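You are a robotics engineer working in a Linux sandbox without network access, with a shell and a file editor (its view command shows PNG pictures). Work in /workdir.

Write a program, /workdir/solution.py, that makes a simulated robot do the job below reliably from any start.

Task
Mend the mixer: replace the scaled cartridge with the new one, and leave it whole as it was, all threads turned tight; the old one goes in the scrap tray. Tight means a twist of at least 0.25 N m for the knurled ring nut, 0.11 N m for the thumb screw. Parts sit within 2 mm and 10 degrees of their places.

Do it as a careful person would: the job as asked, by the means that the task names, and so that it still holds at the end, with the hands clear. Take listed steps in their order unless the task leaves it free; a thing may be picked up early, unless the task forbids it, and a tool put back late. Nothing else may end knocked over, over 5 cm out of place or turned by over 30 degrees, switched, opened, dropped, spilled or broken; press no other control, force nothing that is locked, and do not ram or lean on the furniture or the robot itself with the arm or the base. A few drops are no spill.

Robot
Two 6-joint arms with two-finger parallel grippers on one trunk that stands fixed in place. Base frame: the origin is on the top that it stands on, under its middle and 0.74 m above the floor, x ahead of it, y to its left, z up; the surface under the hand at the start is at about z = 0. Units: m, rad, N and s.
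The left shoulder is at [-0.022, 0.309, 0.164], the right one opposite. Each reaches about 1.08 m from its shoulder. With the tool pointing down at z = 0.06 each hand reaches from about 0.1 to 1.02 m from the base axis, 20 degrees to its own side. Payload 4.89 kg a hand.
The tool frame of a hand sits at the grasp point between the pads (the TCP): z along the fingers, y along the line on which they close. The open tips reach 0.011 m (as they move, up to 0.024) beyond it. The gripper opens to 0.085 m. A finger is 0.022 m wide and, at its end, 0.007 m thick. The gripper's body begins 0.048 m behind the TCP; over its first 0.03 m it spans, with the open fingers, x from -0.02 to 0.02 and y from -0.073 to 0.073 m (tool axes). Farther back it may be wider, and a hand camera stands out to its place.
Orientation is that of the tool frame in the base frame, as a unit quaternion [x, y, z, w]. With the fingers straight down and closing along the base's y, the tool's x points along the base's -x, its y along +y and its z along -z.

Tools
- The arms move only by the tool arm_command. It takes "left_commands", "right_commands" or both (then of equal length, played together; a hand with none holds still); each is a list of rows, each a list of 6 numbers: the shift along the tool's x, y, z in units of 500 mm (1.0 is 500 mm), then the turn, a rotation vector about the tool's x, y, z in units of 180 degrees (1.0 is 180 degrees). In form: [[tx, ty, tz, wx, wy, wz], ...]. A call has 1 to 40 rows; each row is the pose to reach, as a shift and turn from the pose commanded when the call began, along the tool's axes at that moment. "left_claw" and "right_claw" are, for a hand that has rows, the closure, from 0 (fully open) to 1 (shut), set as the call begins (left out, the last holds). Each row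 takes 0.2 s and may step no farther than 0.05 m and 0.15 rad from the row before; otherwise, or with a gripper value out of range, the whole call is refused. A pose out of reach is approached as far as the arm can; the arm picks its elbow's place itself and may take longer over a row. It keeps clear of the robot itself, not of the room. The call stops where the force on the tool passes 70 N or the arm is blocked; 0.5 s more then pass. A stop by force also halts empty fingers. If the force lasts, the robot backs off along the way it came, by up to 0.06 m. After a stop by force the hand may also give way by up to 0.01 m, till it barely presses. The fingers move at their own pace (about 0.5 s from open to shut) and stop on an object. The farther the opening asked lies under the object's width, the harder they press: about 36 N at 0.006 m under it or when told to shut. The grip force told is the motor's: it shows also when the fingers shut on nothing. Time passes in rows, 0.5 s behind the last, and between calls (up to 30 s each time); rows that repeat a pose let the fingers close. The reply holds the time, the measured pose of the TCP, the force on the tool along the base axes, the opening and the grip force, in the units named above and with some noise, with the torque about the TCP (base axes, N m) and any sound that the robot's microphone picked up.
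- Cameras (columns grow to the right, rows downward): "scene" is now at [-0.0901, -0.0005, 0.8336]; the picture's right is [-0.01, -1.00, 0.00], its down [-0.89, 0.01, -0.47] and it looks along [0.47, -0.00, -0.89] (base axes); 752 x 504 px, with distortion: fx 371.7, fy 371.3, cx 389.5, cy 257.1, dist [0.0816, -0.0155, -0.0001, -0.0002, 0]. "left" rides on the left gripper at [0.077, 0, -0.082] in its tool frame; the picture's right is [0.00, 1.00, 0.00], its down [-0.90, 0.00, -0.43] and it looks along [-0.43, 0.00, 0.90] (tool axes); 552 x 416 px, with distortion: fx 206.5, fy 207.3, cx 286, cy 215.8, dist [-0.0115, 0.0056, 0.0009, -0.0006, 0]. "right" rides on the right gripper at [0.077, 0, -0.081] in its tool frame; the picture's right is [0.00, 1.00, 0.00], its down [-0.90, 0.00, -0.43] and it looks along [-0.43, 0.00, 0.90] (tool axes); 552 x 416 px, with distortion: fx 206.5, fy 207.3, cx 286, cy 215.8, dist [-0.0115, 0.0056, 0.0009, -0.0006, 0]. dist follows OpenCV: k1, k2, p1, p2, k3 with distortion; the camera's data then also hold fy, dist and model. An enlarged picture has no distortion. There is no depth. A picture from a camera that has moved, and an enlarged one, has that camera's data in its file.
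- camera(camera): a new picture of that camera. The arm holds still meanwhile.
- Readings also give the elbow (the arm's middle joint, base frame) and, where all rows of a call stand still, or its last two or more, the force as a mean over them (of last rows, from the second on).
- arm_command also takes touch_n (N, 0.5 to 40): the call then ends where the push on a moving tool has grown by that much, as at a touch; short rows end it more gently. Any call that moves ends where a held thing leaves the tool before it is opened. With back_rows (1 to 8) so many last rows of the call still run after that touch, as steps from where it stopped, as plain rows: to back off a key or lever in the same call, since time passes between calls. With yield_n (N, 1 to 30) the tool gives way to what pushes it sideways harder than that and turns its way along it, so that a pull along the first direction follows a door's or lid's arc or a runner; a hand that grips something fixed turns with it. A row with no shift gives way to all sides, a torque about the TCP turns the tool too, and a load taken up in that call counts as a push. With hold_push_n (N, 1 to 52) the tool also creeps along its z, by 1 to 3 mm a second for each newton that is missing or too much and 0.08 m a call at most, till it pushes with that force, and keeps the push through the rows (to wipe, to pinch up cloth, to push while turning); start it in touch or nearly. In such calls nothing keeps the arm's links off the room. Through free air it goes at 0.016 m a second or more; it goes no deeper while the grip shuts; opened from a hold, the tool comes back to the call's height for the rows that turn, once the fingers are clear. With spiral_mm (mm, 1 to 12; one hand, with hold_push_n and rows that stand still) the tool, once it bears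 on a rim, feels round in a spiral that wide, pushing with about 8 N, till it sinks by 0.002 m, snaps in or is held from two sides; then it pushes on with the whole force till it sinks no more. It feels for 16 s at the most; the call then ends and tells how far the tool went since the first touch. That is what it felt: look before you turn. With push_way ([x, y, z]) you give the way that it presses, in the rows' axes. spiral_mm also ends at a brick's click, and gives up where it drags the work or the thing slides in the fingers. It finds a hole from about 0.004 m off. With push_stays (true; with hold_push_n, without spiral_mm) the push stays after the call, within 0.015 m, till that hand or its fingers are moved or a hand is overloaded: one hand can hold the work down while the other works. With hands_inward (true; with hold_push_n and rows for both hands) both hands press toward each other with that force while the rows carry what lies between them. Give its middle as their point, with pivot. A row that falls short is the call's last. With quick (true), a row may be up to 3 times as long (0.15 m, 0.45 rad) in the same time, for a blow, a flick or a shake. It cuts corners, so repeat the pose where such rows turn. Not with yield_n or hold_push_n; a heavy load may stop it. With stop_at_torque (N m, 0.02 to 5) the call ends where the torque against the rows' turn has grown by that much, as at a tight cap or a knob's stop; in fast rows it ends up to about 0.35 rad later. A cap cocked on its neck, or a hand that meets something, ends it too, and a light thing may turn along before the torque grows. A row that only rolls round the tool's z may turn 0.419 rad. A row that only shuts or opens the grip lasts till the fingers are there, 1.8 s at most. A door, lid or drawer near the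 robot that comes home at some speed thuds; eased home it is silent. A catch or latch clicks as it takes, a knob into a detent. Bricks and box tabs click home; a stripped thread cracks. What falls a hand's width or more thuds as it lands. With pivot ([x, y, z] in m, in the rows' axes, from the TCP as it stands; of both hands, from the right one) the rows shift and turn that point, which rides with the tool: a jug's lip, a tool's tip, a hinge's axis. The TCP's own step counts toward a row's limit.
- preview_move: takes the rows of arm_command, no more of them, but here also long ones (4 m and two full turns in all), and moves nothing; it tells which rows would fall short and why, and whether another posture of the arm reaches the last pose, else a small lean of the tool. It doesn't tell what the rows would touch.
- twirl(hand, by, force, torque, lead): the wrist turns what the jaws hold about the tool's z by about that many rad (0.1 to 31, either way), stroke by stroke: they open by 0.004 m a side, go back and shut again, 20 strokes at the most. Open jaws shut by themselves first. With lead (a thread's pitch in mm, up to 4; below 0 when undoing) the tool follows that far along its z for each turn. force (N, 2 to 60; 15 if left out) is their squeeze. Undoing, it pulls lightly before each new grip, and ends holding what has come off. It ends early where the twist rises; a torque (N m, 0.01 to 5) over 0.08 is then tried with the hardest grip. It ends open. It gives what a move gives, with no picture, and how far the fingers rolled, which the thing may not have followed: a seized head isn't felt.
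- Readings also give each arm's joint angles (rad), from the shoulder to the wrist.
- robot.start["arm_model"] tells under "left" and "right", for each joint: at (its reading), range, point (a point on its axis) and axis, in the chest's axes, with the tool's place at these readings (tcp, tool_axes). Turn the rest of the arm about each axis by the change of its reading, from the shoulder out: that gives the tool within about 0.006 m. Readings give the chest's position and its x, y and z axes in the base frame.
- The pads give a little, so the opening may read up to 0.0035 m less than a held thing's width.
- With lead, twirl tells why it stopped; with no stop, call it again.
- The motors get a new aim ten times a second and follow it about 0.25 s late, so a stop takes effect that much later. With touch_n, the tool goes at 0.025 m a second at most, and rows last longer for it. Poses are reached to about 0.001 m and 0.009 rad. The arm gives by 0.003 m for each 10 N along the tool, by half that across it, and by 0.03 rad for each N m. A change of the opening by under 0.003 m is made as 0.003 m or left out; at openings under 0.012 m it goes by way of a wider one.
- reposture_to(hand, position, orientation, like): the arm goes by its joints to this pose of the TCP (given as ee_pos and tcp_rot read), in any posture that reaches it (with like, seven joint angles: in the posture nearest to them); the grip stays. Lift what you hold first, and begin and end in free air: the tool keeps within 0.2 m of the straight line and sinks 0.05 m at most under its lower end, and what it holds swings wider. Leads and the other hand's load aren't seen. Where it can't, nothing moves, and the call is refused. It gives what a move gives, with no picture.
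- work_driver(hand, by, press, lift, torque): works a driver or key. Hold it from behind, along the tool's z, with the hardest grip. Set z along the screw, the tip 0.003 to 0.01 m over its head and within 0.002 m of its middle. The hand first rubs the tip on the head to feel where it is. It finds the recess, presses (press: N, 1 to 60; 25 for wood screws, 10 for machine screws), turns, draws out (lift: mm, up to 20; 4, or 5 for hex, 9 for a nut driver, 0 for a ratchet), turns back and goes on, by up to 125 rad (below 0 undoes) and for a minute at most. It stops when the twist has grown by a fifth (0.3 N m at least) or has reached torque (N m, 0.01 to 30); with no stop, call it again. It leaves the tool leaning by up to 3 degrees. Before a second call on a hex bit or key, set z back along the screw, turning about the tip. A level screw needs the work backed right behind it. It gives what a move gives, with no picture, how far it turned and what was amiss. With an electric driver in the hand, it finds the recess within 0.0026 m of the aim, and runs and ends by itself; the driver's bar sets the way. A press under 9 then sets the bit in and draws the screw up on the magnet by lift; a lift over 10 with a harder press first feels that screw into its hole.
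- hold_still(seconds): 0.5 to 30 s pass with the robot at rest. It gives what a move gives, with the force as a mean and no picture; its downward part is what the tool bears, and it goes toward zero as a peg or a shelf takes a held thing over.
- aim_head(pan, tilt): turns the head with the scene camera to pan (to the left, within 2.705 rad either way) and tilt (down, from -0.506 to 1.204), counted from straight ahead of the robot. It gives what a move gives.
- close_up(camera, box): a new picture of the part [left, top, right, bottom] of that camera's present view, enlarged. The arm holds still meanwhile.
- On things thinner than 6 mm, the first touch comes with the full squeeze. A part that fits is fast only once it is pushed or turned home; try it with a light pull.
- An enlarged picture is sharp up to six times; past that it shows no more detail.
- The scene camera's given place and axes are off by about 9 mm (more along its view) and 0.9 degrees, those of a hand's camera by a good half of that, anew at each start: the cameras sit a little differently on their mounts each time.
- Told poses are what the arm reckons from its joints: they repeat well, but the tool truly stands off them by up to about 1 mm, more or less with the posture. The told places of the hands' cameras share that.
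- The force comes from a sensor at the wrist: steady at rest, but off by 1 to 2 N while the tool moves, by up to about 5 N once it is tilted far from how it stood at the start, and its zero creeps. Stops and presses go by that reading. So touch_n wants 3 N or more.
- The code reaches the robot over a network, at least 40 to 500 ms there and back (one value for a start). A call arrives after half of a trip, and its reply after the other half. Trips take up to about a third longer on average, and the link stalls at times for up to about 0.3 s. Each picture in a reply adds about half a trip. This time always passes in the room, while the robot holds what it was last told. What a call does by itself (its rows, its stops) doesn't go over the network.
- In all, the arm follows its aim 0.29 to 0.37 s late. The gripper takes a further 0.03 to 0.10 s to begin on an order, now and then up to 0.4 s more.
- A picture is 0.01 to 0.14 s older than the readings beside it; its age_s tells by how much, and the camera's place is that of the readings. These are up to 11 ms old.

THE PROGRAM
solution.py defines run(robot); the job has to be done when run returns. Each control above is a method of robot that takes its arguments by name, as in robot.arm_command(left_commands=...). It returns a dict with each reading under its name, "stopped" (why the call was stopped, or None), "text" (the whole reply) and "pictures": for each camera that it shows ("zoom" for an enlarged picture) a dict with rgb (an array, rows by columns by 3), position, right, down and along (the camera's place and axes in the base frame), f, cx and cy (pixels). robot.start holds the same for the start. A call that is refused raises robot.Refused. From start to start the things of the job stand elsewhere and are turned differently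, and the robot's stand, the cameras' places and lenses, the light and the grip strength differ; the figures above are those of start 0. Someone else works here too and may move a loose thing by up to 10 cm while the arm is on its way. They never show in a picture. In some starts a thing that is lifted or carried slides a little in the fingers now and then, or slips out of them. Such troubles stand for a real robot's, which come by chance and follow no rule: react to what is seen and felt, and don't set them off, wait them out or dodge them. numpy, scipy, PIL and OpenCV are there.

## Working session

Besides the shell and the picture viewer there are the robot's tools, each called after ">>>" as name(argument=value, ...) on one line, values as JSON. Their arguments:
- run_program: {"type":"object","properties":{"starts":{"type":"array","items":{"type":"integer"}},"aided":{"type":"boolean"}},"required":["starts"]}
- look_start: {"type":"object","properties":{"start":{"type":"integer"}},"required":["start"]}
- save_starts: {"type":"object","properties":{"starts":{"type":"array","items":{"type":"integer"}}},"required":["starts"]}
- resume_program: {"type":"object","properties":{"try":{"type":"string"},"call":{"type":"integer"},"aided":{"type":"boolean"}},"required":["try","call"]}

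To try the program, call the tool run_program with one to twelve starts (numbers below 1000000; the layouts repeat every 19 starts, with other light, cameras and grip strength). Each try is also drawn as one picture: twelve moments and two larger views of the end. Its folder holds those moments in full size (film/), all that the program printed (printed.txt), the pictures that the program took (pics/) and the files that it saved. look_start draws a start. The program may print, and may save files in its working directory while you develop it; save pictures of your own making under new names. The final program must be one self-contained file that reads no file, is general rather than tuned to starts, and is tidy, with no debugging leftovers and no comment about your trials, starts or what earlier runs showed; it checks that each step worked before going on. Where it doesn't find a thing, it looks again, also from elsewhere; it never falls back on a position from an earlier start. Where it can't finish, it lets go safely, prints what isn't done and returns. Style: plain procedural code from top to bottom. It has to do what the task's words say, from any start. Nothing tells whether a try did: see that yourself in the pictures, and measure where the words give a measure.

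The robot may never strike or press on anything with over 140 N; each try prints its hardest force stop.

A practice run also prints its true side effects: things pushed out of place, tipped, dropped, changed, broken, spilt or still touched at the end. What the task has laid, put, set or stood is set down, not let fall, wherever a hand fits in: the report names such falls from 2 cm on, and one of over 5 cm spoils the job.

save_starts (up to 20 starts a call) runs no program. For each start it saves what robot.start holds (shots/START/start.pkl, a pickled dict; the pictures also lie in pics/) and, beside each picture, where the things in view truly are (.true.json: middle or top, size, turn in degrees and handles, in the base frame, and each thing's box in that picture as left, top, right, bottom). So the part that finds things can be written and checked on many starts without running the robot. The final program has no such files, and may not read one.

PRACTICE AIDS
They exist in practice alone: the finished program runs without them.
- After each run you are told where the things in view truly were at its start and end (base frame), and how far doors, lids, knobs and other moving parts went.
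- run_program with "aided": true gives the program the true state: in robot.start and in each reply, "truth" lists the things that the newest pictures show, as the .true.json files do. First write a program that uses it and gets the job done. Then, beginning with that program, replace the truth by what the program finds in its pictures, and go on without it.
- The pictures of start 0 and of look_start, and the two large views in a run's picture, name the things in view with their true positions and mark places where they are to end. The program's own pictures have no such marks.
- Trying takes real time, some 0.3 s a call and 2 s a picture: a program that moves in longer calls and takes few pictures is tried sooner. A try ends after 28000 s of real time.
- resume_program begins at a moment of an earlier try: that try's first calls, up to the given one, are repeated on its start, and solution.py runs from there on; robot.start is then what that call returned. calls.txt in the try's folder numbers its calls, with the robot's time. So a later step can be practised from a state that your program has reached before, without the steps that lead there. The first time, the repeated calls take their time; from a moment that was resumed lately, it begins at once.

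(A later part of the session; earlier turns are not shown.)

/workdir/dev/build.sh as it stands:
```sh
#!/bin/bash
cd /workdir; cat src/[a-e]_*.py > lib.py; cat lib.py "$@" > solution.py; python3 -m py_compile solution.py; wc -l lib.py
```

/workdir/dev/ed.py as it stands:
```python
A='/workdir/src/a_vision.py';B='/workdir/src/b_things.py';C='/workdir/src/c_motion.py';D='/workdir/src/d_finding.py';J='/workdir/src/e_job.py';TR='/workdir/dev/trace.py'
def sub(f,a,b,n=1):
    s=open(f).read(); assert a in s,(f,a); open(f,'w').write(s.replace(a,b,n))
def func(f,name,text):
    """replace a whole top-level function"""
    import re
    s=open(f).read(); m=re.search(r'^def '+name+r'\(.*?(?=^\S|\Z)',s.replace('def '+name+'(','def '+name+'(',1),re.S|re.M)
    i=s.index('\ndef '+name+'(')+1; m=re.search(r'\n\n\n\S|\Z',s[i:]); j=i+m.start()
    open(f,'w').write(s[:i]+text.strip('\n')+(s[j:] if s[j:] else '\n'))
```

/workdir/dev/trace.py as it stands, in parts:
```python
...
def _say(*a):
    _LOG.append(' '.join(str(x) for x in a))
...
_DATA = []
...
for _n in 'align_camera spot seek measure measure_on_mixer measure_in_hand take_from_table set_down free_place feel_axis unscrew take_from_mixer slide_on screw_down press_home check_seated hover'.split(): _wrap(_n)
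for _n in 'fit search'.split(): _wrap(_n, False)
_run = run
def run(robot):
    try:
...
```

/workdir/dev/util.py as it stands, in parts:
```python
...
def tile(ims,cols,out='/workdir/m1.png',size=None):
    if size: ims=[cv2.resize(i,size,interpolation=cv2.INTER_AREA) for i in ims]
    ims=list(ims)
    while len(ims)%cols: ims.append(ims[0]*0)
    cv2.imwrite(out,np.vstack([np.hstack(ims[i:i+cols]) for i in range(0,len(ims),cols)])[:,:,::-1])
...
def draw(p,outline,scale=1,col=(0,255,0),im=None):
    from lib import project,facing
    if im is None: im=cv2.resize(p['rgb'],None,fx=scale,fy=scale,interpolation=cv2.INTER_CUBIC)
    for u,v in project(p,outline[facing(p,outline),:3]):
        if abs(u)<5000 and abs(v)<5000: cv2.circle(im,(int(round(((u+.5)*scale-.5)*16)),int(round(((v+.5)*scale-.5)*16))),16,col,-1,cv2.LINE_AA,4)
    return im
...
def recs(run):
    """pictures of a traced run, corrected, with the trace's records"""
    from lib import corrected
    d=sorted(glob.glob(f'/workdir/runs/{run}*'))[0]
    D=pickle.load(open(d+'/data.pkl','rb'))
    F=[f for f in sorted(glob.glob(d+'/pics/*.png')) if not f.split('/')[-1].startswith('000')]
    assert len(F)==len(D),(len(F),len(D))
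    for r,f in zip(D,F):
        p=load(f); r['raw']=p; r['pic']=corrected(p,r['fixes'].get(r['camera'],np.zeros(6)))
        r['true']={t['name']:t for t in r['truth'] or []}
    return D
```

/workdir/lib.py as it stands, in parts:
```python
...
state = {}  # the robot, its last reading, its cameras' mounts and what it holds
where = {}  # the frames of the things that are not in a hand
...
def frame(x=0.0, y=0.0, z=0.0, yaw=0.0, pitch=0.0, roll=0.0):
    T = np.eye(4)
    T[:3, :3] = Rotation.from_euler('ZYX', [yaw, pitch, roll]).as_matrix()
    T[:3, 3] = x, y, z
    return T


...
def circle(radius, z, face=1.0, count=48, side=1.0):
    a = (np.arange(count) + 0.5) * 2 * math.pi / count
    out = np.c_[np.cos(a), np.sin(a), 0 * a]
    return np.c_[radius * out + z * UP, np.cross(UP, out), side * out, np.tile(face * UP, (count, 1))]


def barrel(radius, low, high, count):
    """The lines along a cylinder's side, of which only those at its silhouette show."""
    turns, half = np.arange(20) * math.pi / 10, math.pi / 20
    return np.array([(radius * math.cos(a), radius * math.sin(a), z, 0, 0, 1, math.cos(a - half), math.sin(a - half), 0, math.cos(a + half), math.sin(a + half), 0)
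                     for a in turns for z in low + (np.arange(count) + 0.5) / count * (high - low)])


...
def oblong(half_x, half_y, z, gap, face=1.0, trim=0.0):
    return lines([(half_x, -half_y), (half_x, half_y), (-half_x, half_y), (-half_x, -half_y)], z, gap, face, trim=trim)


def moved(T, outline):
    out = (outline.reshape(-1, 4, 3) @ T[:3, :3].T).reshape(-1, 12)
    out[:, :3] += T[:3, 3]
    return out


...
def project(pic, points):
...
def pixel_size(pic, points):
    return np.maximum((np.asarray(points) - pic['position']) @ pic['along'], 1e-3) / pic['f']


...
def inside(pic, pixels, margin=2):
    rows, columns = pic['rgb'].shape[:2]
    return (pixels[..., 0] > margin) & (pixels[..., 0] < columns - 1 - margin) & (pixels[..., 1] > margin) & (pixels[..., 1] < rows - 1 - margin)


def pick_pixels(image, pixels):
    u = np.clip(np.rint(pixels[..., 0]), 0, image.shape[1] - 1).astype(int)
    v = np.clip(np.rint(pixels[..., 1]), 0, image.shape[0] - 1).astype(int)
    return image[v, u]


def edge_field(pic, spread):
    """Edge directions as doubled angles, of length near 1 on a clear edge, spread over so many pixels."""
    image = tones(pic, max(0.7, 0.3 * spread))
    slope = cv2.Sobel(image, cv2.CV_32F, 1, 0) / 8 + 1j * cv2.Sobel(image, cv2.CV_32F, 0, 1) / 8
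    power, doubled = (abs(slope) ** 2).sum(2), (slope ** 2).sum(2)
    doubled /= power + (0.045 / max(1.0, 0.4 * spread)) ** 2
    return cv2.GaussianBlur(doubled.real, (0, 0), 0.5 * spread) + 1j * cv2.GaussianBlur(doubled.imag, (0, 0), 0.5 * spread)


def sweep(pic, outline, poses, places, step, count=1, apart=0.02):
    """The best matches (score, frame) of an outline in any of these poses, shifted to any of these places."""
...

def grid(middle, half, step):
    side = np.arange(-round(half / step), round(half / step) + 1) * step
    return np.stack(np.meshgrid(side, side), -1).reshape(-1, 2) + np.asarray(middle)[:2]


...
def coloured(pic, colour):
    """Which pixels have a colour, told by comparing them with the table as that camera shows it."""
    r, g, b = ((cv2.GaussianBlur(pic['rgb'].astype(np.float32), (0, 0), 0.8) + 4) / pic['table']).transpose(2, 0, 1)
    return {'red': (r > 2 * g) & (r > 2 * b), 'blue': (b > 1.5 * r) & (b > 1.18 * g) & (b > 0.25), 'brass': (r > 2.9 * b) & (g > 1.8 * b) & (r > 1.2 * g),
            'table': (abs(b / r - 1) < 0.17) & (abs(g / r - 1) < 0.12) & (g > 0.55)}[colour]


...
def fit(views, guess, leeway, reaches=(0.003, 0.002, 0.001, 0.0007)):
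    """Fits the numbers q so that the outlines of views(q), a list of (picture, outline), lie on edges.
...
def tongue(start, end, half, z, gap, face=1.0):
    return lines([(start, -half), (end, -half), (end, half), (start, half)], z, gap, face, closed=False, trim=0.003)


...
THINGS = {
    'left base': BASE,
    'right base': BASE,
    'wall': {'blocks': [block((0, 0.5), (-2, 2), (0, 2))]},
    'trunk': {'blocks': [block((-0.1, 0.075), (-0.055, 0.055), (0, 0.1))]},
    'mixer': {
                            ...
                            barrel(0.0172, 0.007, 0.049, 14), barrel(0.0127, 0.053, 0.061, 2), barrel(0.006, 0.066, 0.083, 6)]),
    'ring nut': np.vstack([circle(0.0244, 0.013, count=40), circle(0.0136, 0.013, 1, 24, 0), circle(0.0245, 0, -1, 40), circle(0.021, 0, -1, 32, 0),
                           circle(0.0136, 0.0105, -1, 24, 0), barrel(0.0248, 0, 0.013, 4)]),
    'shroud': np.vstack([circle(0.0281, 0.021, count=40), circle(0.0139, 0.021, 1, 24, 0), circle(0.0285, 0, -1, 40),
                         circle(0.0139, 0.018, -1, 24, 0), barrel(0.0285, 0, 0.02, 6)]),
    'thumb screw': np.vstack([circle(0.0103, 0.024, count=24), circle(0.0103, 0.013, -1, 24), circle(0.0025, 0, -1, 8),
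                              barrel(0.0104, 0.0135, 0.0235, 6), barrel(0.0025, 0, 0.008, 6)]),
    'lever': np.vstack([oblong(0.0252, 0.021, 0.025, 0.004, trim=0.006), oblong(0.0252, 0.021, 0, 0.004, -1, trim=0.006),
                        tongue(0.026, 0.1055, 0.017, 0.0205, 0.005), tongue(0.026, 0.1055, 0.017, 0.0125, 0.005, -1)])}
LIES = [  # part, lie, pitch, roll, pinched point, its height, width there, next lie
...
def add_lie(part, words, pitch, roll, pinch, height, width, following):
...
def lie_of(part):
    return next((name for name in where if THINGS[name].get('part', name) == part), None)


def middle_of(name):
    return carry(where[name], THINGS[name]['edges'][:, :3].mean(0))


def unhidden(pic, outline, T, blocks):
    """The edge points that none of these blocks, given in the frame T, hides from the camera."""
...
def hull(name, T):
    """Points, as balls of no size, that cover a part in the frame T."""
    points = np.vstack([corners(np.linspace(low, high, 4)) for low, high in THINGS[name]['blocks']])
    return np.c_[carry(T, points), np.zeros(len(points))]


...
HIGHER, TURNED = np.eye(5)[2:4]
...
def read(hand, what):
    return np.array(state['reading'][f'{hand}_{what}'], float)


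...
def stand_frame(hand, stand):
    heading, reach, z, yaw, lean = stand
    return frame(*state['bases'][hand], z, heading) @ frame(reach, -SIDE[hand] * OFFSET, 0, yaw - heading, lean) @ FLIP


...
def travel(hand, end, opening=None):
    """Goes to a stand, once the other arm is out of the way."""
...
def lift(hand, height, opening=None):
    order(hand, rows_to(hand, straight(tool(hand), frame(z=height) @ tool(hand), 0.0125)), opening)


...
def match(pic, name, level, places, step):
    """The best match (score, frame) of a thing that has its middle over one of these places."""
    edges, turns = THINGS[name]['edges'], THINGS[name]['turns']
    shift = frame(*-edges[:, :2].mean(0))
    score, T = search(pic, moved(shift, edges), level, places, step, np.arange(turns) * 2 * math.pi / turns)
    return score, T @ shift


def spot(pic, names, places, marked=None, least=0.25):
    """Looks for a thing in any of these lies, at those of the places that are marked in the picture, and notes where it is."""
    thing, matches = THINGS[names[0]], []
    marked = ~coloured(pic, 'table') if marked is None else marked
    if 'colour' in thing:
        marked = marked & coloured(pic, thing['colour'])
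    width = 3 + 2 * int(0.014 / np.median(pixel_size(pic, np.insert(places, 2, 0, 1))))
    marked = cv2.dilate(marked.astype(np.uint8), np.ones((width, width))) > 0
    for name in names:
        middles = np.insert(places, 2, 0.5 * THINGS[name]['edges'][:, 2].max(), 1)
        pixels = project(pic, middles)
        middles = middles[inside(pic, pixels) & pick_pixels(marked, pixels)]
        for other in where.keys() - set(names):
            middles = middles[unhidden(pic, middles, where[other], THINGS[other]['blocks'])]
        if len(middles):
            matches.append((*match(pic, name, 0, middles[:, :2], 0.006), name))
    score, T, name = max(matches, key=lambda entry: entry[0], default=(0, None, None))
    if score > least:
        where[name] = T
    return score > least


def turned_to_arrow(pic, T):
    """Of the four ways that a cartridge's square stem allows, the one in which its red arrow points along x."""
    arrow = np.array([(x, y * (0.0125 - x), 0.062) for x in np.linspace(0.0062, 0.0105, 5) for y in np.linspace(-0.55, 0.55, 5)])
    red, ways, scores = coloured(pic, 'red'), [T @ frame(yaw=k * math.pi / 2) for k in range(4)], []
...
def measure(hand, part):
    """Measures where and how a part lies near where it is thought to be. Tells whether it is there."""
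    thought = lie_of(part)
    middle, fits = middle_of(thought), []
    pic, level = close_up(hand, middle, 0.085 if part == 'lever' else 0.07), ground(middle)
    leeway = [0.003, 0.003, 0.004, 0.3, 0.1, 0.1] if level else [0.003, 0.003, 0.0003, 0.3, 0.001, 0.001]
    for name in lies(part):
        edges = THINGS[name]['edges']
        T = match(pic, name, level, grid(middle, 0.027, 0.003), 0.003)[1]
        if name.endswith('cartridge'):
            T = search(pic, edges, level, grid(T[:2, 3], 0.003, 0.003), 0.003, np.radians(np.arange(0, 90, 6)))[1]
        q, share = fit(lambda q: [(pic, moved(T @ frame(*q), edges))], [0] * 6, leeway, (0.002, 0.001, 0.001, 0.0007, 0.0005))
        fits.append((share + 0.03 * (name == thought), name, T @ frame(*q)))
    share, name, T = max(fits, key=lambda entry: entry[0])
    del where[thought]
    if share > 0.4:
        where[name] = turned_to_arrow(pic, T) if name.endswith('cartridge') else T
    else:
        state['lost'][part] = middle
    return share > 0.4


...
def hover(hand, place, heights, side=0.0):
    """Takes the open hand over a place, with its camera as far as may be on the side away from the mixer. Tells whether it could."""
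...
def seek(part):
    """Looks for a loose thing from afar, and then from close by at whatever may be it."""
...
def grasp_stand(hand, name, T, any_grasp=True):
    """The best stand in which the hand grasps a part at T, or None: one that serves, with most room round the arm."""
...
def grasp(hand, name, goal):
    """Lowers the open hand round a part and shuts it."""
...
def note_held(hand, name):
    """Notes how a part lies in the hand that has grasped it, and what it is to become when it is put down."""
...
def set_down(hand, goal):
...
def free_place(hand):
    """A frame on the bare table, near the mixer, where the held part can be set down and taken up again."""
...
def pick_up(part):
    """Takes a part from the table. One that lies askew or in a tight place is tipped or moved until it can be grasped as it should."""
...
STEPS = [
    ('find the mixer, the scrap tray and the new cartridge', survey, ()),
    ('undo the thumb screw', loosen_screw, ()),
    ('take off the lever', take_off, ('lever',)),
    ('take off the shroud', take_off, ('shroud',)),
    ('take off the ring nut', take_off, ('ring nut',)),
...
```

View /workdir/m1.png

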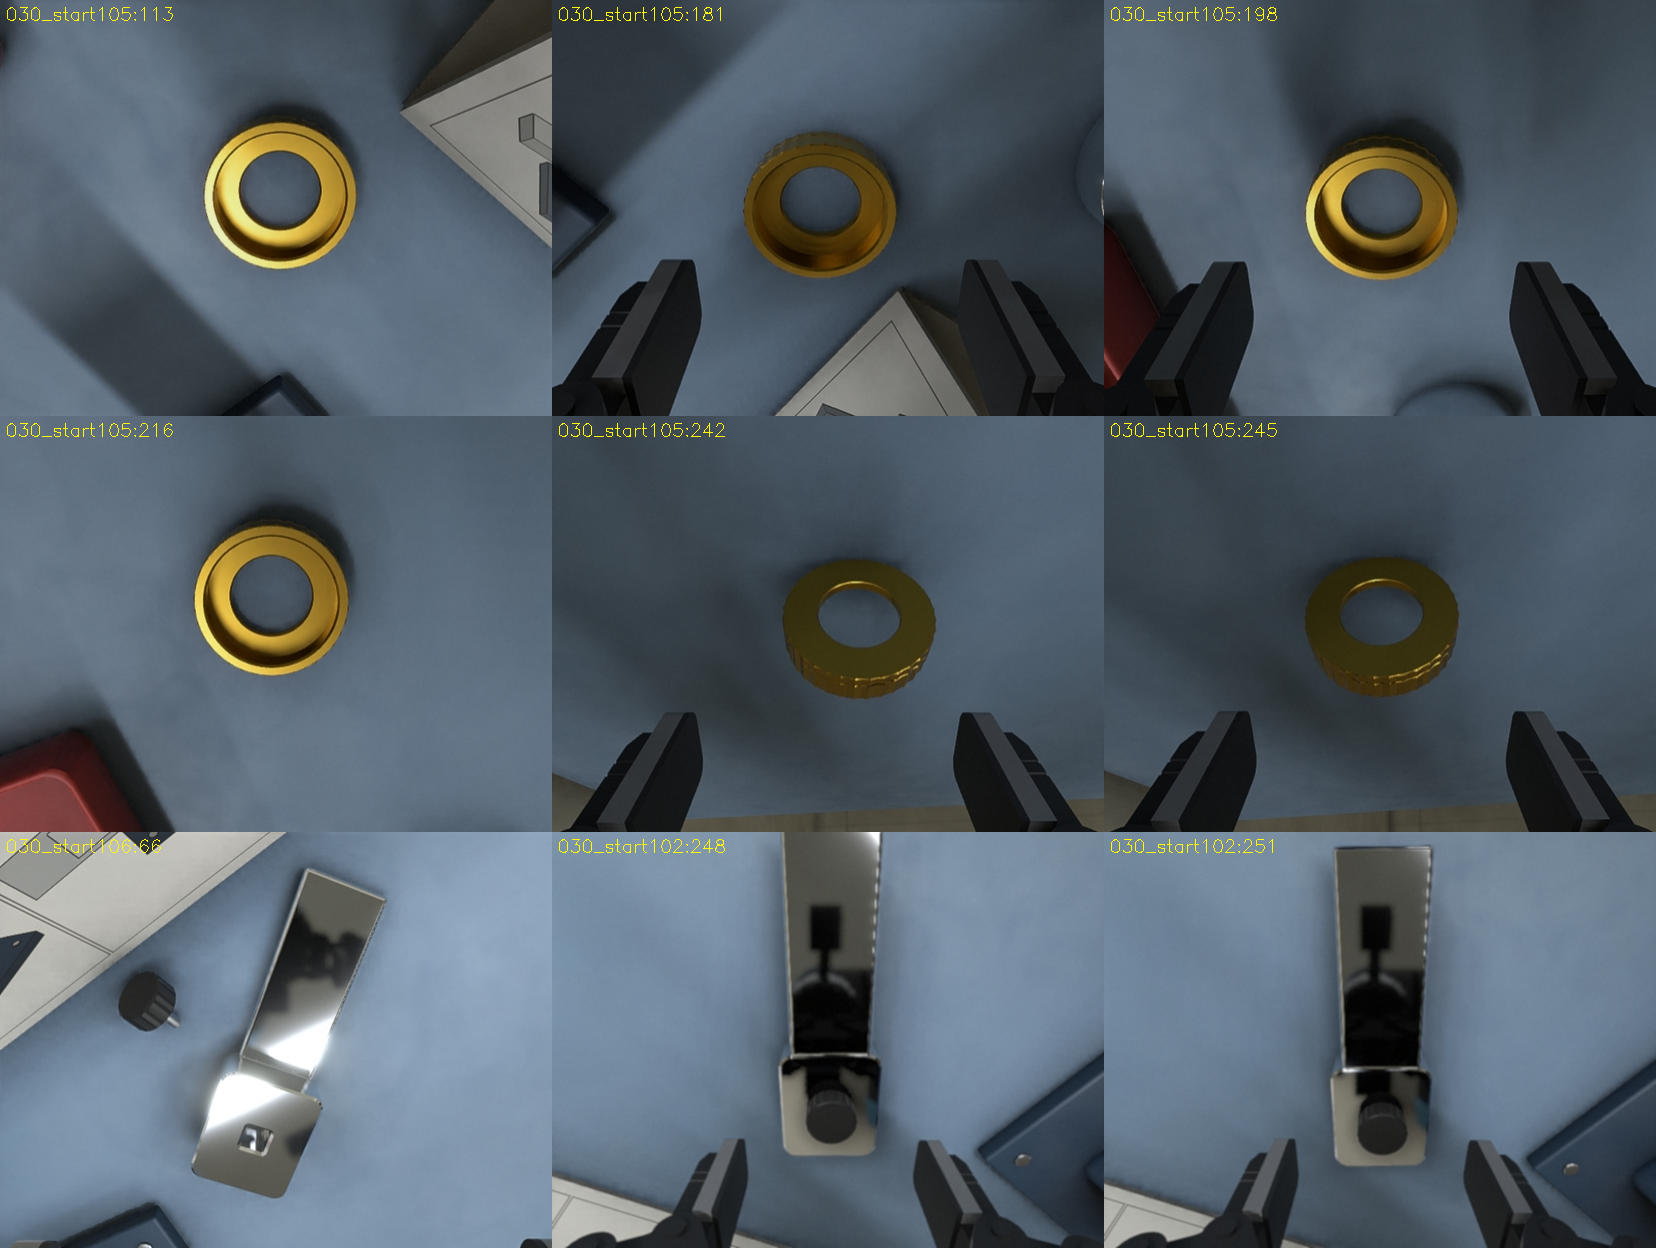

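```bash
cd /workdir; cat > dev/e20.py <<'EOF'
import sys,os; sys.path.insert(0,'/workdir/dev')
from util import *
from lib import *
ims=[]
for run,n,name in (('030_start105',113,'ring nut upside down'),('030_start105',181,'ring nut upside down'),('030_start106',66,'lever upside down'),('030_start106',66,'thumb screw lying'),('030_start105',242,'ring nut on edge'),('030_start106',66,'thumb screw on edge')):
    r=[r for r in recs(run) if r['n']==n][0]; pic=r['pic']
    t=r['true'][{'ring':'knurled ring nut','leve':'mixer lever','thum':'thumb screw'}[name[:4]]]; print(t)
    middle=np.array(t['centre']); edges=THINGS[name]['edges']
    s,T=match(pic,name,0,grid(middle,0.018,0.003),0.003)
    q,share=fit(lambda q: [(pic, moved(T @ frame(*q), edges))], [0] * 6, [0.003, 0.003, 0.0003, 0.3, 0.001, 0.001], (0.002, 0.001, 0.001, 0.0007, 0.0005))
    print(s,share,(T@frame(*q))[:3,3])
    k=2 if 'lever' in name else 6 if 'screw' in name else 4
    im=draw(pic,moved(T@frame(*q),edges),k); u,v=(project(pic,middle)*k).astype(int)
    im=np.pad(im,((400,400),(400,400),(0,0)))[v:v+800,u+80:u+720]; ims.append(im)
tile(ims,3)
EOF
python3 dev/e20.py
```

```text
{'name': 'knurled ring nut', 'centre': [0.302, -0.002, 0.007], 'size': [0.051, 0.051, 0.013], 'yaw': 84.0, 'tilt': 180, 'foot_top_z': [0.0, 0.013]}
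0.7254654315784613 0.7048354992825434 [ 3.02026221e-01 -3.76210471e-03  2.81294019e-05]
{'name': 'knurled ring nut', 'centre': [0.302, -0.002, 0.007], 'size': [0.051, 0.051, 0.013], 'yaw': 84.0, 'tilt': 180, 'foot_top_z': [0.0, 0.013]}
0.7159767740576458 0.7670630872062945 [ 3.01657579e-01 -2.46578147e-03  1.05738638e-04]
{'name': 'mixer lever', 'centre': [0.353, -0.144, 0.013], 'size': [0.131, 0.044, 0.025], 'yaw': 133.0, 'tilt': 180, 'foot_top_z': [0.0, 0.025]}
0.5761506241113254 0.5773376152228205 [ 3.59428269e-01 -1.51784173e-01 -2.33788582e-05]
{'name': 'thumb screw', 'centre': [0.389, -0.103, 0.008], 'size': [0.021, 0.021, 0.024], 'yaw': -106.0, 'tilt': 58, 'foot_top_z': [-0.011, 0.027]}
0.500851429536243 0.7296294201685377 [ 3.98904922e-01 -1.02193505e-01  7.06555293e-06]
{'name': 'knurled ring nut', 'centre': [0.431, 0.207, 0.026], 'size': [0.051, 0.051, 0.013], 'yaw': -13.0, 'tilt': 90, 'foot_top_z': [-0.008, 0.06]}
0.6337930762308371 0.7075307478669544 [4.29958710e-01 2.03963471e-01 5.82282049e-05]
{'name': 'thumb screw', 'centre': [0.389, -0.103, 0.008], 'size': [0.021, 0.021, 0.024], 'yaw': -106.0, 'tilt': 58, 'foot_top_z': [-0.011, 0.027]}
0.3113531126745038 0.3604837413201985 [ 4.10790339e-01 -8.64380045e-02  1.40885141e-06]
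```

View /workdir/m1.png

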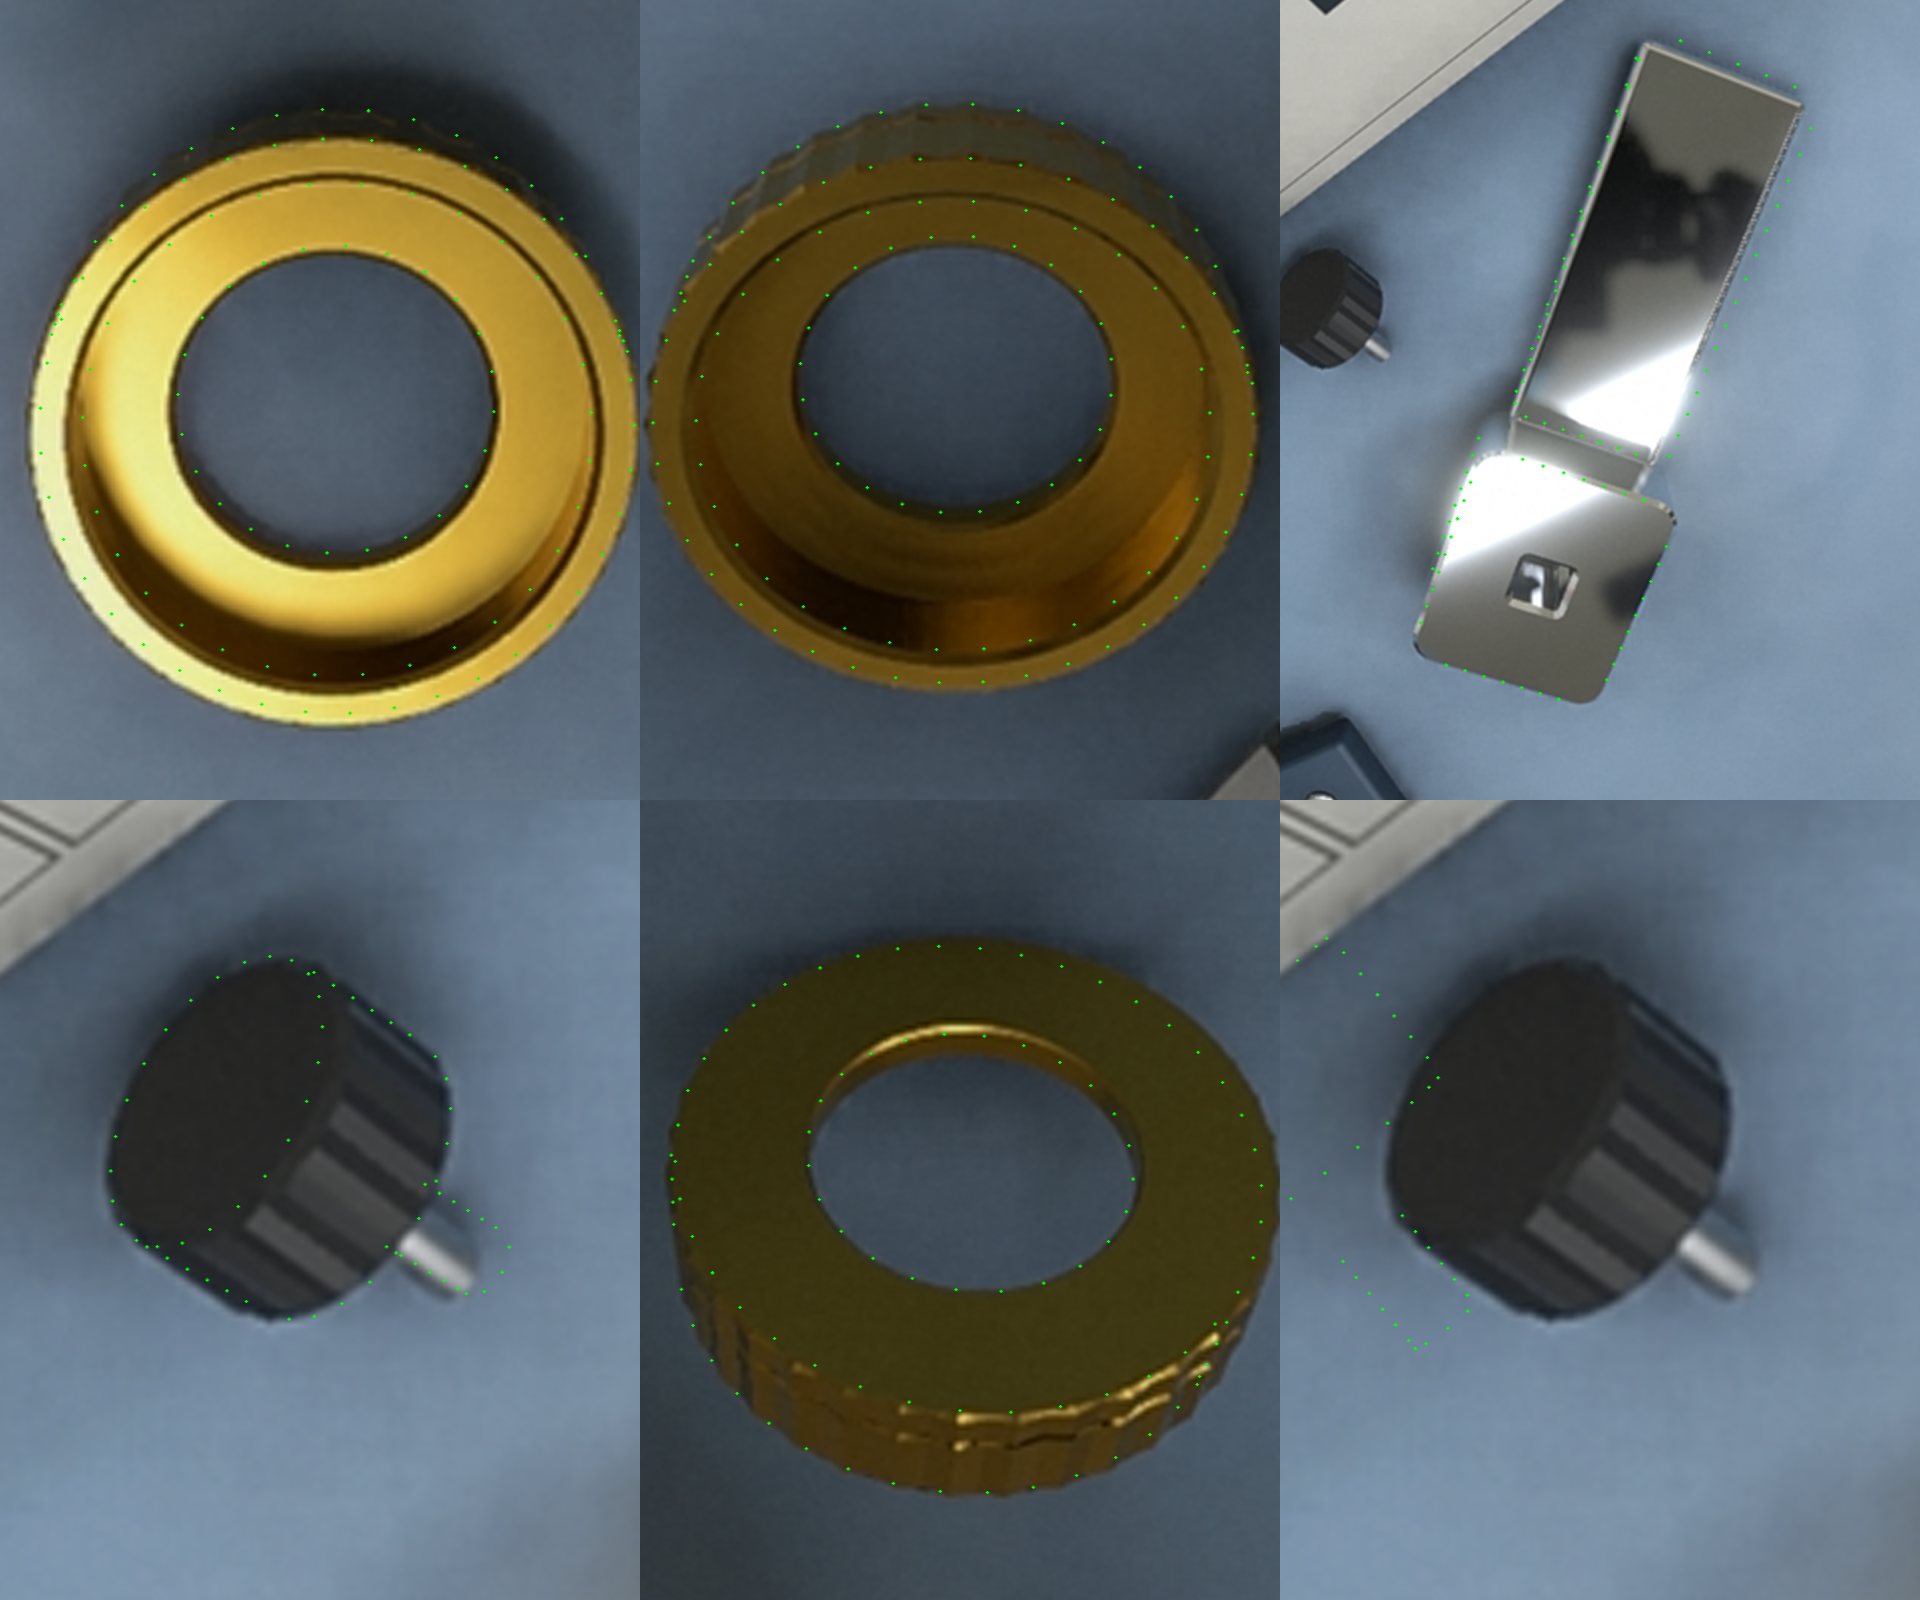

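```bash
cd /workdir; cat > dev/e21.py <<'EOF'
import sys,os; sys.path.insert(0,'/workdir/dev')
from util import *
from lib import *
np.set_printoptions(precision=4,suppress=True)
R={r['n']:r for r in recs('030_start105')}
def nut(q): return np.vstack([circle(q[0],0.013,1,48),circle(q[1],0.013,1,48,0),circle(q[2],q[3],1,32,0)])
for n in (113,181,195,198,201,216,219,222):
    pic=R[n]['pic']; c=R[n]['true']['knurled ring nut']['centre']
    s,T=match(pic,'ring nut upside down',0,grid(c,0.009,0.003),0.003)
    print(n,fit(lambda q:[(pic,moved(frame(q[4],q[5]),nut(q)))],[0.0252,0.0221,0.0141,0.0025,*T[:2,3]],[0.001,0.001,0.001,0.002,0.003,0.003],(0.001,0.001,0.0007,0.0005)))
r=[r for r in recs('030_start106') if r['n']==66][0]; pic=r['pic']
def lev(q): return moved(frame(q[0],q[1],0.025,q[2],0,math.pi),np.vstack([oblong(q[3],q[4],0,0.003,-1,trim=0.006),tongue(0.036,q[5],q[6],q[7],0.004,-1),moved(frame(q[9]),oblong(q[8],q[8],0,0.0015,-1,trim=0.0015))]))
s,T=match(pic,'lever upside down',0,grid(r['true']['mixer lever']['centre'],0.018,0.003),0.003)
L=T@THINGS['lever upside down']['rest']; print(L)
q,sh=fit(lambda q:[(pic,lev(q))],[*L[:2,3],math.atan2(L[1,0],L[0,0]),0.0255,0.022,0.103,0.016,0.014,0.0065,0],[.002,.002,.05,.001,.001,.002,.001,.003,.001,.001],(0.002,0.0015,0.001,0.0007,0.0005)); print(q,sh)
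cv2.imwrite('m1.png',draw(pic,lev(q),3)[:,300:1300,::-1])
EOF
python3 dev/e21.py
```

```text
113 (array([ 0.025 ,  0.0223,  0.0142,  0.0039,  0.3015, -0.004 ]), np.float64(0.9926167164577235))
181 (array([ 0.0249,  0.0223,  0.0136,  0.0036,  0.3019, -0.0028]), np.float64(0.956177892638716))
195 (array([0.025 , 0.0222, 0.014 , 0.0031, 0.3615, 0.2179]), np.float64(0.8576475906223247))
198 (array([0.0249, 0.0221, 0.0141, 0.0039, 0.3613, 0.219 ]), np.float64(0.958317667049881))
201 (array([0.025 , 0.0222, 0.0147, 0.0024, 0.3613, 0.2181]), np.float64(0.8684469709902073))
216 (array([0.025 , 0.0223, 0.0142, 0.0038, 0.347 , 0.2537]), np.float64(0.9894831599631544))
219 (array([0.025 , 0.0223, 0.0141, 0.0041, 0.3471, 0.254 ]), np.float64(0.9901297344768701))
222 (array([0.025 , 0.0222, 0.0141, 0.004 , 0.3471, 0.2533]), np.float64(0.9343972644697377))
[[ 0.682  -0.7314 -0.      0.3276]
 [-0.7314 -0.682   0.     -0.1167]
 [-0.      0.     -1.      0.025 ]
 [ 0.      0.      0.      1.    ]]
[ 0.3273 -0.1168 -0.8171  0.0256  0.0215  0.103   0.0154  0.0135  0.0058
  0.0001] 0.9324673835701794
```

View /workdir/m1.png

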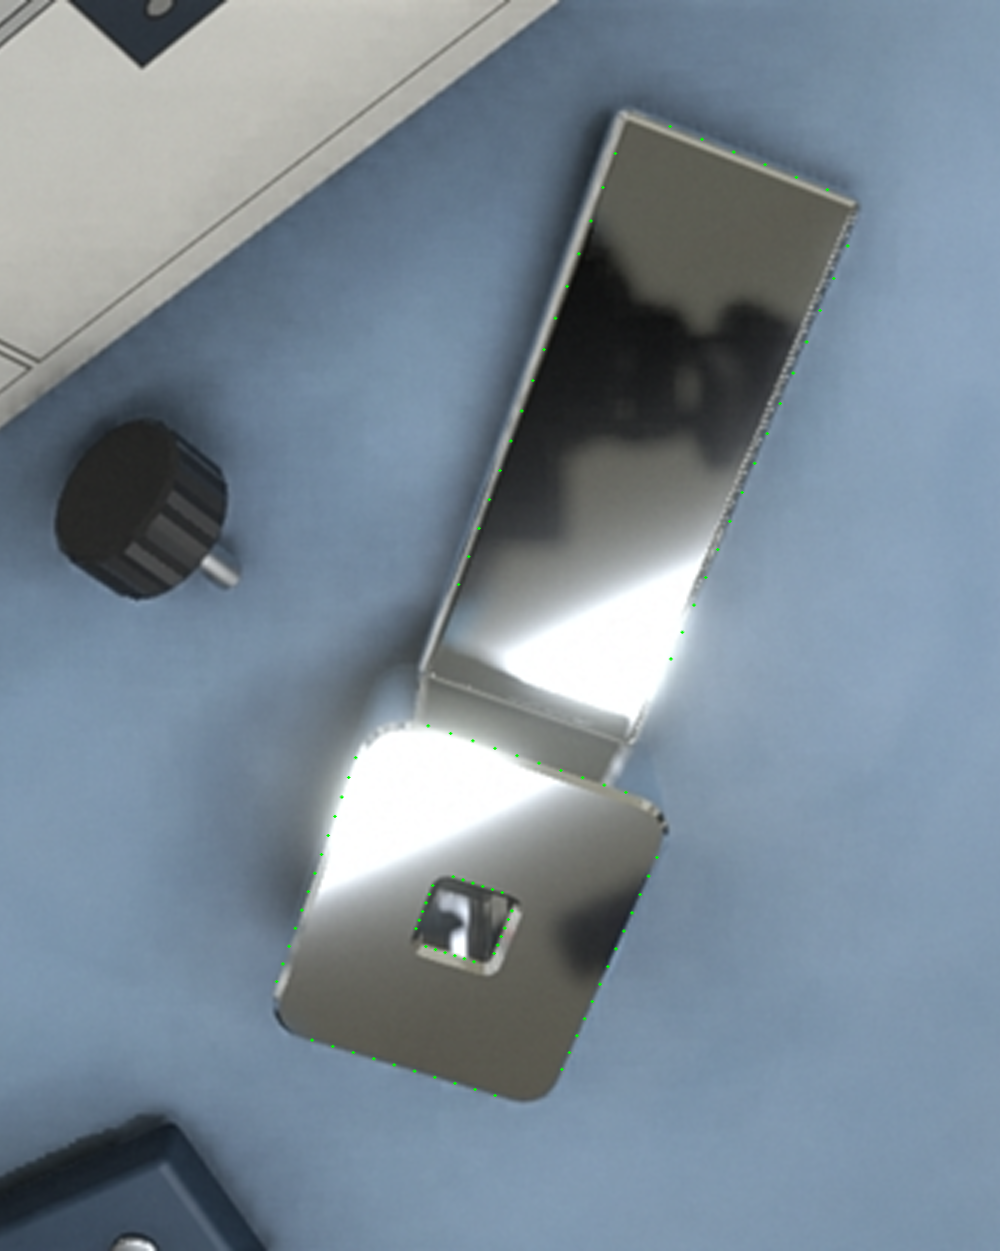

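```bash
cd /workdir; cat > /tmp/p.py <<'EOF'
import sys; sys.path.insert(0,'/workdir/dev')
from ed import *
sub(A,'''    doubled /= power + (0.045 / max(1.0, 0.4 * spread)) ** 2
''','''    doubled *= pic.get('marked', True) / (power + (0.045 / max(1.0, 0.4 * spread)) ** 2)
''')
sub(A,'''def grid(middle''','''def likeness(pic, outline, T):
    """How well the picture's edges follow an outline in the frame T."""
    return sweep(pic, outline, [T], np.zeros((1, 2)), 0.0005)[0][0]


def grid(middle''')
sub(B,'''    'ring nut': np.vstack([circle(0.0244, 0.013, count=40), circle(0.0136, 0.013, 1, 24, 0), circle(0.0245, 0, -1, 40), circle(0.021, 0, -1, 32, 0),
                           circle(0.0136, 0.0105, -1, 24, 0), barrel(0.0248, 0, 0.013, 4)]),''','''    'ring nut': np.vstack([circle(0.0249, 0.013, count=32), circle(0.014, 0.013, 1, 24, 0), circle(0.025, 0, -1, 32), circle(0.0223, 0, -1, 48, 0),
                           circle(0.0141, 0.009, -1, 24, 0), barrel(0.0252, 0, 0.013, 4)]),''')
sub(B,'''circle(0.0025, 0, -1, 8),
                              barrel(0.0104, 0.0135, 0.0235, 6), barrel(0.0025, 0, 0.008, 6)]),''','''barrel(0.0105, 0.0135, 0.0235, 6), barrel(0.0019, 0, 0.008, 6)]),''')
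sub(B,"circle(0.0103, 0.024, count=24), circle(0.0103, 0.013, -1, 24)","circle(0.0104, 0.024, count=24), circle(0.0104, 0.013, -1, 24)")
sub(B,'''oblong(0.0252, 0.021, 0, 0.004, -1, trim=0.006),
                        tongue(0.026, 0.1055, 0.017, 0.0205, 0.005), tongue(0.026, 0.1055, 0.017, 0.0125, 0.005, -1)])}''','''oblong(0.0256, 0.0215, 0, 0.004, -1, trim=0.006),
                        tongue(0.026, 0.1055, 0.017, 0.0205, 0.005), tongue(0.036, 0.103, 0.0154, 0.0135, 0.005, -1), oblong(0.006, 0.006, 0, 0.001, -1, 0.0015)])}''')
func(D,'spot','''
def spot(pic, names, places, marked=None, least=0.25):
    """Looks for a thing in any of these lies, at those of the places that are marked in the picture, and notes where it is."""
    thing, matches = THINGS[names[0]], []
    marked = (~coloured(pic, 'table') if marked is None else marked).astype(np.uint8)
    if 'colour' in thing:
        marked &= coloured(pic, thing['colour'])
    for other in where.keys() - set(names):
        if 'grasp' in THINGS[other]:
            cv2.fillConvexPoly(marked, cv2.convexHull(project(pic, hull(other, where[other])[:, :3]).clip(-9999, 9999).astype(np.int32)), 0)
    width = 3 + 2 * int(0.014 / np.median(pixel_size(pic, np.insert(places, 2, 0, 1))))
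    pic, marked = dict(pic, marked=cv2.dilate(marked, np.ones((7, 7))) > 0), cv2.dilate(marked, np.ones((width, width))) > 0
    for name in names:
        middles = np.insert(places, 2, 0.5 * THINGS[name]['edges'][:, 2].max(), 1)
        pixels = project(pic, middles)
        middles = middles[inside(pic, pixels) & pick_pixels(marked, pixels)]
        for other in where.keys() - set(names):
            middles = middles[unhidden(pic, middles, where[other], THINGS[other]['blocks'])]
        if len(middles):
            matches.append((*match(pic, name, 0, middles[:, :2], 0.006), name))
    score, T, name = max(matches, key=lambda entry: entry[0], default=(0, None, None))
    if score > least:
        where[name] = T
    return score > least
''')
sub(D,'''        q, share = fit(lambda q: [(pic, moved(T @ frame(*q), edges))], [0] * 6, leeway, (0.002, 0.001, 0.001, 0.0007, 0.0005))
        fits.append((share + 0.03 * (name == thought), name, T @ frame(*q)))
    share, name, T = max(fits, key=lambda entry: entry[0])
    del where[thought]
    if share > 0.4:''','''        T = T @ frame(*fit(lambda q: [(pic, moved(T @ frame(*q), edges))], [0] * 6, leeway, (0.002, 0.001, 0.001, 0.0007, 0.0005))[0])
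        fits.append((likeness(pic, edges, T) + 0.02 * (name == thought) + 0.03 * name.endswith('upside down'), name, T))
    score, name, T = max(fits, key=lambda entry: entry[0])
    del where[thought]
    if score > 0.53:''')
sub(D,"    return share > 0.4","    return score > 0.53")
sub(TR,"for _n in 'fit search'.split()","for _n in 'fit search likeness'.split()")
s=open(TR).read()
s=s.replace("_run = run\n",'''def _keep(name):
    f = globals()[name]
    def g(*a):
        p = f(*a); _DATA[-1]['seen'] = {k: v for k, v in p.items() if k != 'rgb'}; return p
    globals()[name] = g
_keep('picture'); _keep('close_up')
_run = run
''')
open(TR,'w').write(s)
sub('/workdir/dev/util.py',"        r['true']=","        if 'seen' in r: r['pic']=dict(r['seen'],rgb=p['rgb'])\n        r['true']=")
EOF
python3 /tmp/p.py; cat > dev/x4.py <<'EOF'

def _retip(part, entry):
    real = lie_of(part)
    add_lie(part, 'fake', *entry); fake = part + ' fake'
    T = where.pop(real) @ THINGS[real].get('rest', np.eye(4)) @ np.linalg.inv(THINGS[fake]['rest'])
    where[fake] = T
    stand = grasp_stand('left', fake, T)
    _say('fake stand', stand)
    travel('left', stand + 0.045 * HIGHER, THINGS[fake]['opening'])
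    grasp('left', fake, stand_frame('left', stand))
    note_held('left', fake); lift('left', 0.025)
    _say('serves', state['held']['serves'])
    set_down('left', free_place('left'))
    del THINGS[fake]
    for side in (0, 1.6, -1.6):
        if lie_of(part) and hover('left', middle_of(lie_of(part)), (0.16, 0.2, 0.24), side):
            keep = dict(where)
            measure('left', part)
            where.clear(); where.update(keep)
_L0 = (180, 180, (0.07, 0, 0.0165), 0.0165, 0.033, 'on end')
def _again(part):
    where.pop(lie_of(part), None); seek(part)
def _back(part):
    pick_up(part); set_down(state['held']['hand'], free_place(state['held']['hand']))
STEPS[4:4] = [
    ('shroud on edge', _retip, ('shroud', (180, 180, (0, 0, 0.0115), 0.0115, 0.058, 'on edge'))),
    ('shroud upside down', _retip, ('shroud', (-90, 180, (0, 0, 0.013), 0.0287, 0.058, 'upside down'))),
    ('seek shroud', _again, ('shroud',)),
    ('lever on end', _retip, ('lever', _L0)),
    ('lever on side', _retip, ('lever', (-90, 90, (0.07, 0, 0.0165), 0.0955, 0.008, 'on its left'))),
    ('seek lever', _again, ('lever',)),
    ('lever back', _back, ('lever',)),
    ('shroud back', _back, ('shroud',))]
STEPS[12:] = []
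EOF
dev/build.sh dev/trace.py dev/x4.py; python3 - <<'EOF'
import sys; sys.path.insert(0,'/workdir')
from lib import *
for r in (90,-90):
    add_lie('lever','f',-90,r,(0.07,0,0.0165),0.0955,0.008,'on its left')
    print(r,np.round(THINGS['lever on its left']['rest']@np.linalg.inv(THINGS['lever f']['rest']),2))
EOF
```

```text
1373 lib.py
90 [[-0.    0.   -1.    0.08]
 [ 0.    1.    0.    0.  ]
 [ 1.    0.   -0.    0.02]
 [ 0.    0.    0.    1.  ]]
-90 [[-0.    0.   -1.    0.08]
 [ 0.   -1.   -0.    0.  ]
 [-1.   -0.    0.    0.02]
 [ 0.    0.    0.    1.  ]]
```

```bash
cd /workdir; sed -i "s/(-90, 90, (0.07/(-90, -90, (0.07/" dev/x4.py; dev/build.sh dev/trace.py dev/x4.py
```

```text
1373 lib.py
```

>>> run_program(starts=[107,108], aided=true)

```text
start 107: the program crashed; ended at 252 s after 116 calls; force stops 0; side effects: none; picture: runs/031_start107/film.png
truly, at the start (base frame, m): new cartridge middle [0.214, -0.257, 0.042], turned -167.0 degrees; mixer lever middle [0.245, -0.091, 0.188], turned -90.0 degrees; chrome shroud middle [0.245, -0.13, 0.161], turned -90.0 degrees; thumb screw middle [0.245, -0.13, 0.199], turned -90.0 degrees; scrap top [0.26, 0.16, 0.004], turned -90.0 degrees; leaflet middle [0.471, -0.015, 0.133], turned -91.0 degrees
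truly, at the end (base frame, m): new cartridge middle [0.214, -0.257, 0.042], turned -167.0 degrees; mixer lever middle [0.041, -0.191, 0.013], turned 15.0 degrees; knurled ring nut middle [0.245, -0.13, 0.158], turned -90.0 degrees; chrome shroud middle [0.359, 0.302, 0.029], turned -177.0 degrees; thumb screw middle [0.08, -0.18, 0.024], turned -179.0 degrees; scaled cartridge middle [0.245, -0.13, 0.153], turned -90.0 degrees; scrap top [0.26, 0.16, 0.004], turned -90.0 degrees; scrap tray middle [0.26, 0.16, 0.016], turned -90.0 degrees; leaflet middle [0.471, -0.015, 0.133], turned -91.0 degrees
calls 116 time 251.6
Traceback (most recent call last):
  File "solution.py", line 1448, in run
    _run(robot)
    ~~~~^^^^^^^
  File "solution.py", line 1370, in run
    while left and attempt(*left[0]):
                   ~~~~~~~^^^^^^^^^^
  File "solution.py", line 1360, in attempt
    step(*arguments)
    ~~~~^^^^^^^^^^^^
  File "solution.py", line 1467, in _retip
    if lie_of(part) and hover('left', middle_of(lie_of(part)), (0.16, 0.2, 0.24), side):
       ~~~~~~^^^^^^
  File "solution.py", line 370, in lie_of
    return next((name for name in where if THINGS[name].get('part', name) == part), None)
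  File "solution.py", line 370, in <genexpr>
    return next((name for name in where if THINGS[name].get('part', name) == part), None)
                                           ~~~~~~^^^^^^
KeyError: 'shroud fake'

start 108: the program crashed; ended at 196 s after 86 calls; force stops 0; side effects: none; picture: runs/031_start108/film.png
truly, at the start (base frame, m): new cartridge middle [0.117, -0.271, 0.042], turned 18.0 degrees; mixer lever middle [0.245, -0.04, 0.188], turned -90.0 degrees; chrome shroud middle [0.245, -0.08, 0.161], turned -90.0 degrees; thumb screw middle [0.245, -0.08, 0.199], turned -90.0 degrees; scrap top [0.26, 0.21, 0.004], turned -90.0 degrees; leaflet middle [0.447, -0.061, 0.133], turned -89.0 degrees
truly, at the end (base frame, m): new cartridge middle [0.117, -0.271, 0.042], turned 18.0 degrees; mixer lever middle [0.059, -0.173, 0.013], turned -171.0 degrees; knurled ring nut middle [0.245, -0.08, 0.158], turned -90.0 degrees; chrome shroud middle [0.416, 0.258, 0.011], turned -100.0 degrees; thumb screw middle [0.019, -0.18, 0.024], turned -7.0 degrees; scaled cartridge middle [0.245, -0.08, 0.153], turned -90.0 degrees; scrap top [0.26, 0.21, 0.004], turned -90.0 degrees; scrap tray middle [0.26, 0.21, 0.016], turned -90.0 degrees; leaflet middle [0.447, -0.061, 0.133], turned -89.0 degrees
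While trying to shroud on edge: the shroud fake slipped out of the fingers.
calls 86 time 195.7
Traceback (most recent call last):
  File "solution.py", line 1448, in run
    _run(robot)
    ~~~~^^^^^^^
  File "solution.py", line 1370, in run
    while left and attempt(*left[0]):
                   ~~~~~~~^^^^^^^^^^
  File "solution.py", line 1360, in attempt
    step(*arguments)
    ~~~~^^^^^^^^^^^^
  File "solution.py", line 1456, in _retip
    T = where.pop(real) @ THINGS[real].get('rest', np.eye(4)) @ np.linalg.inv(THINGS[fake]['rest'])
        ~~~~~~~~~^^^^^^
KeyError: None
```

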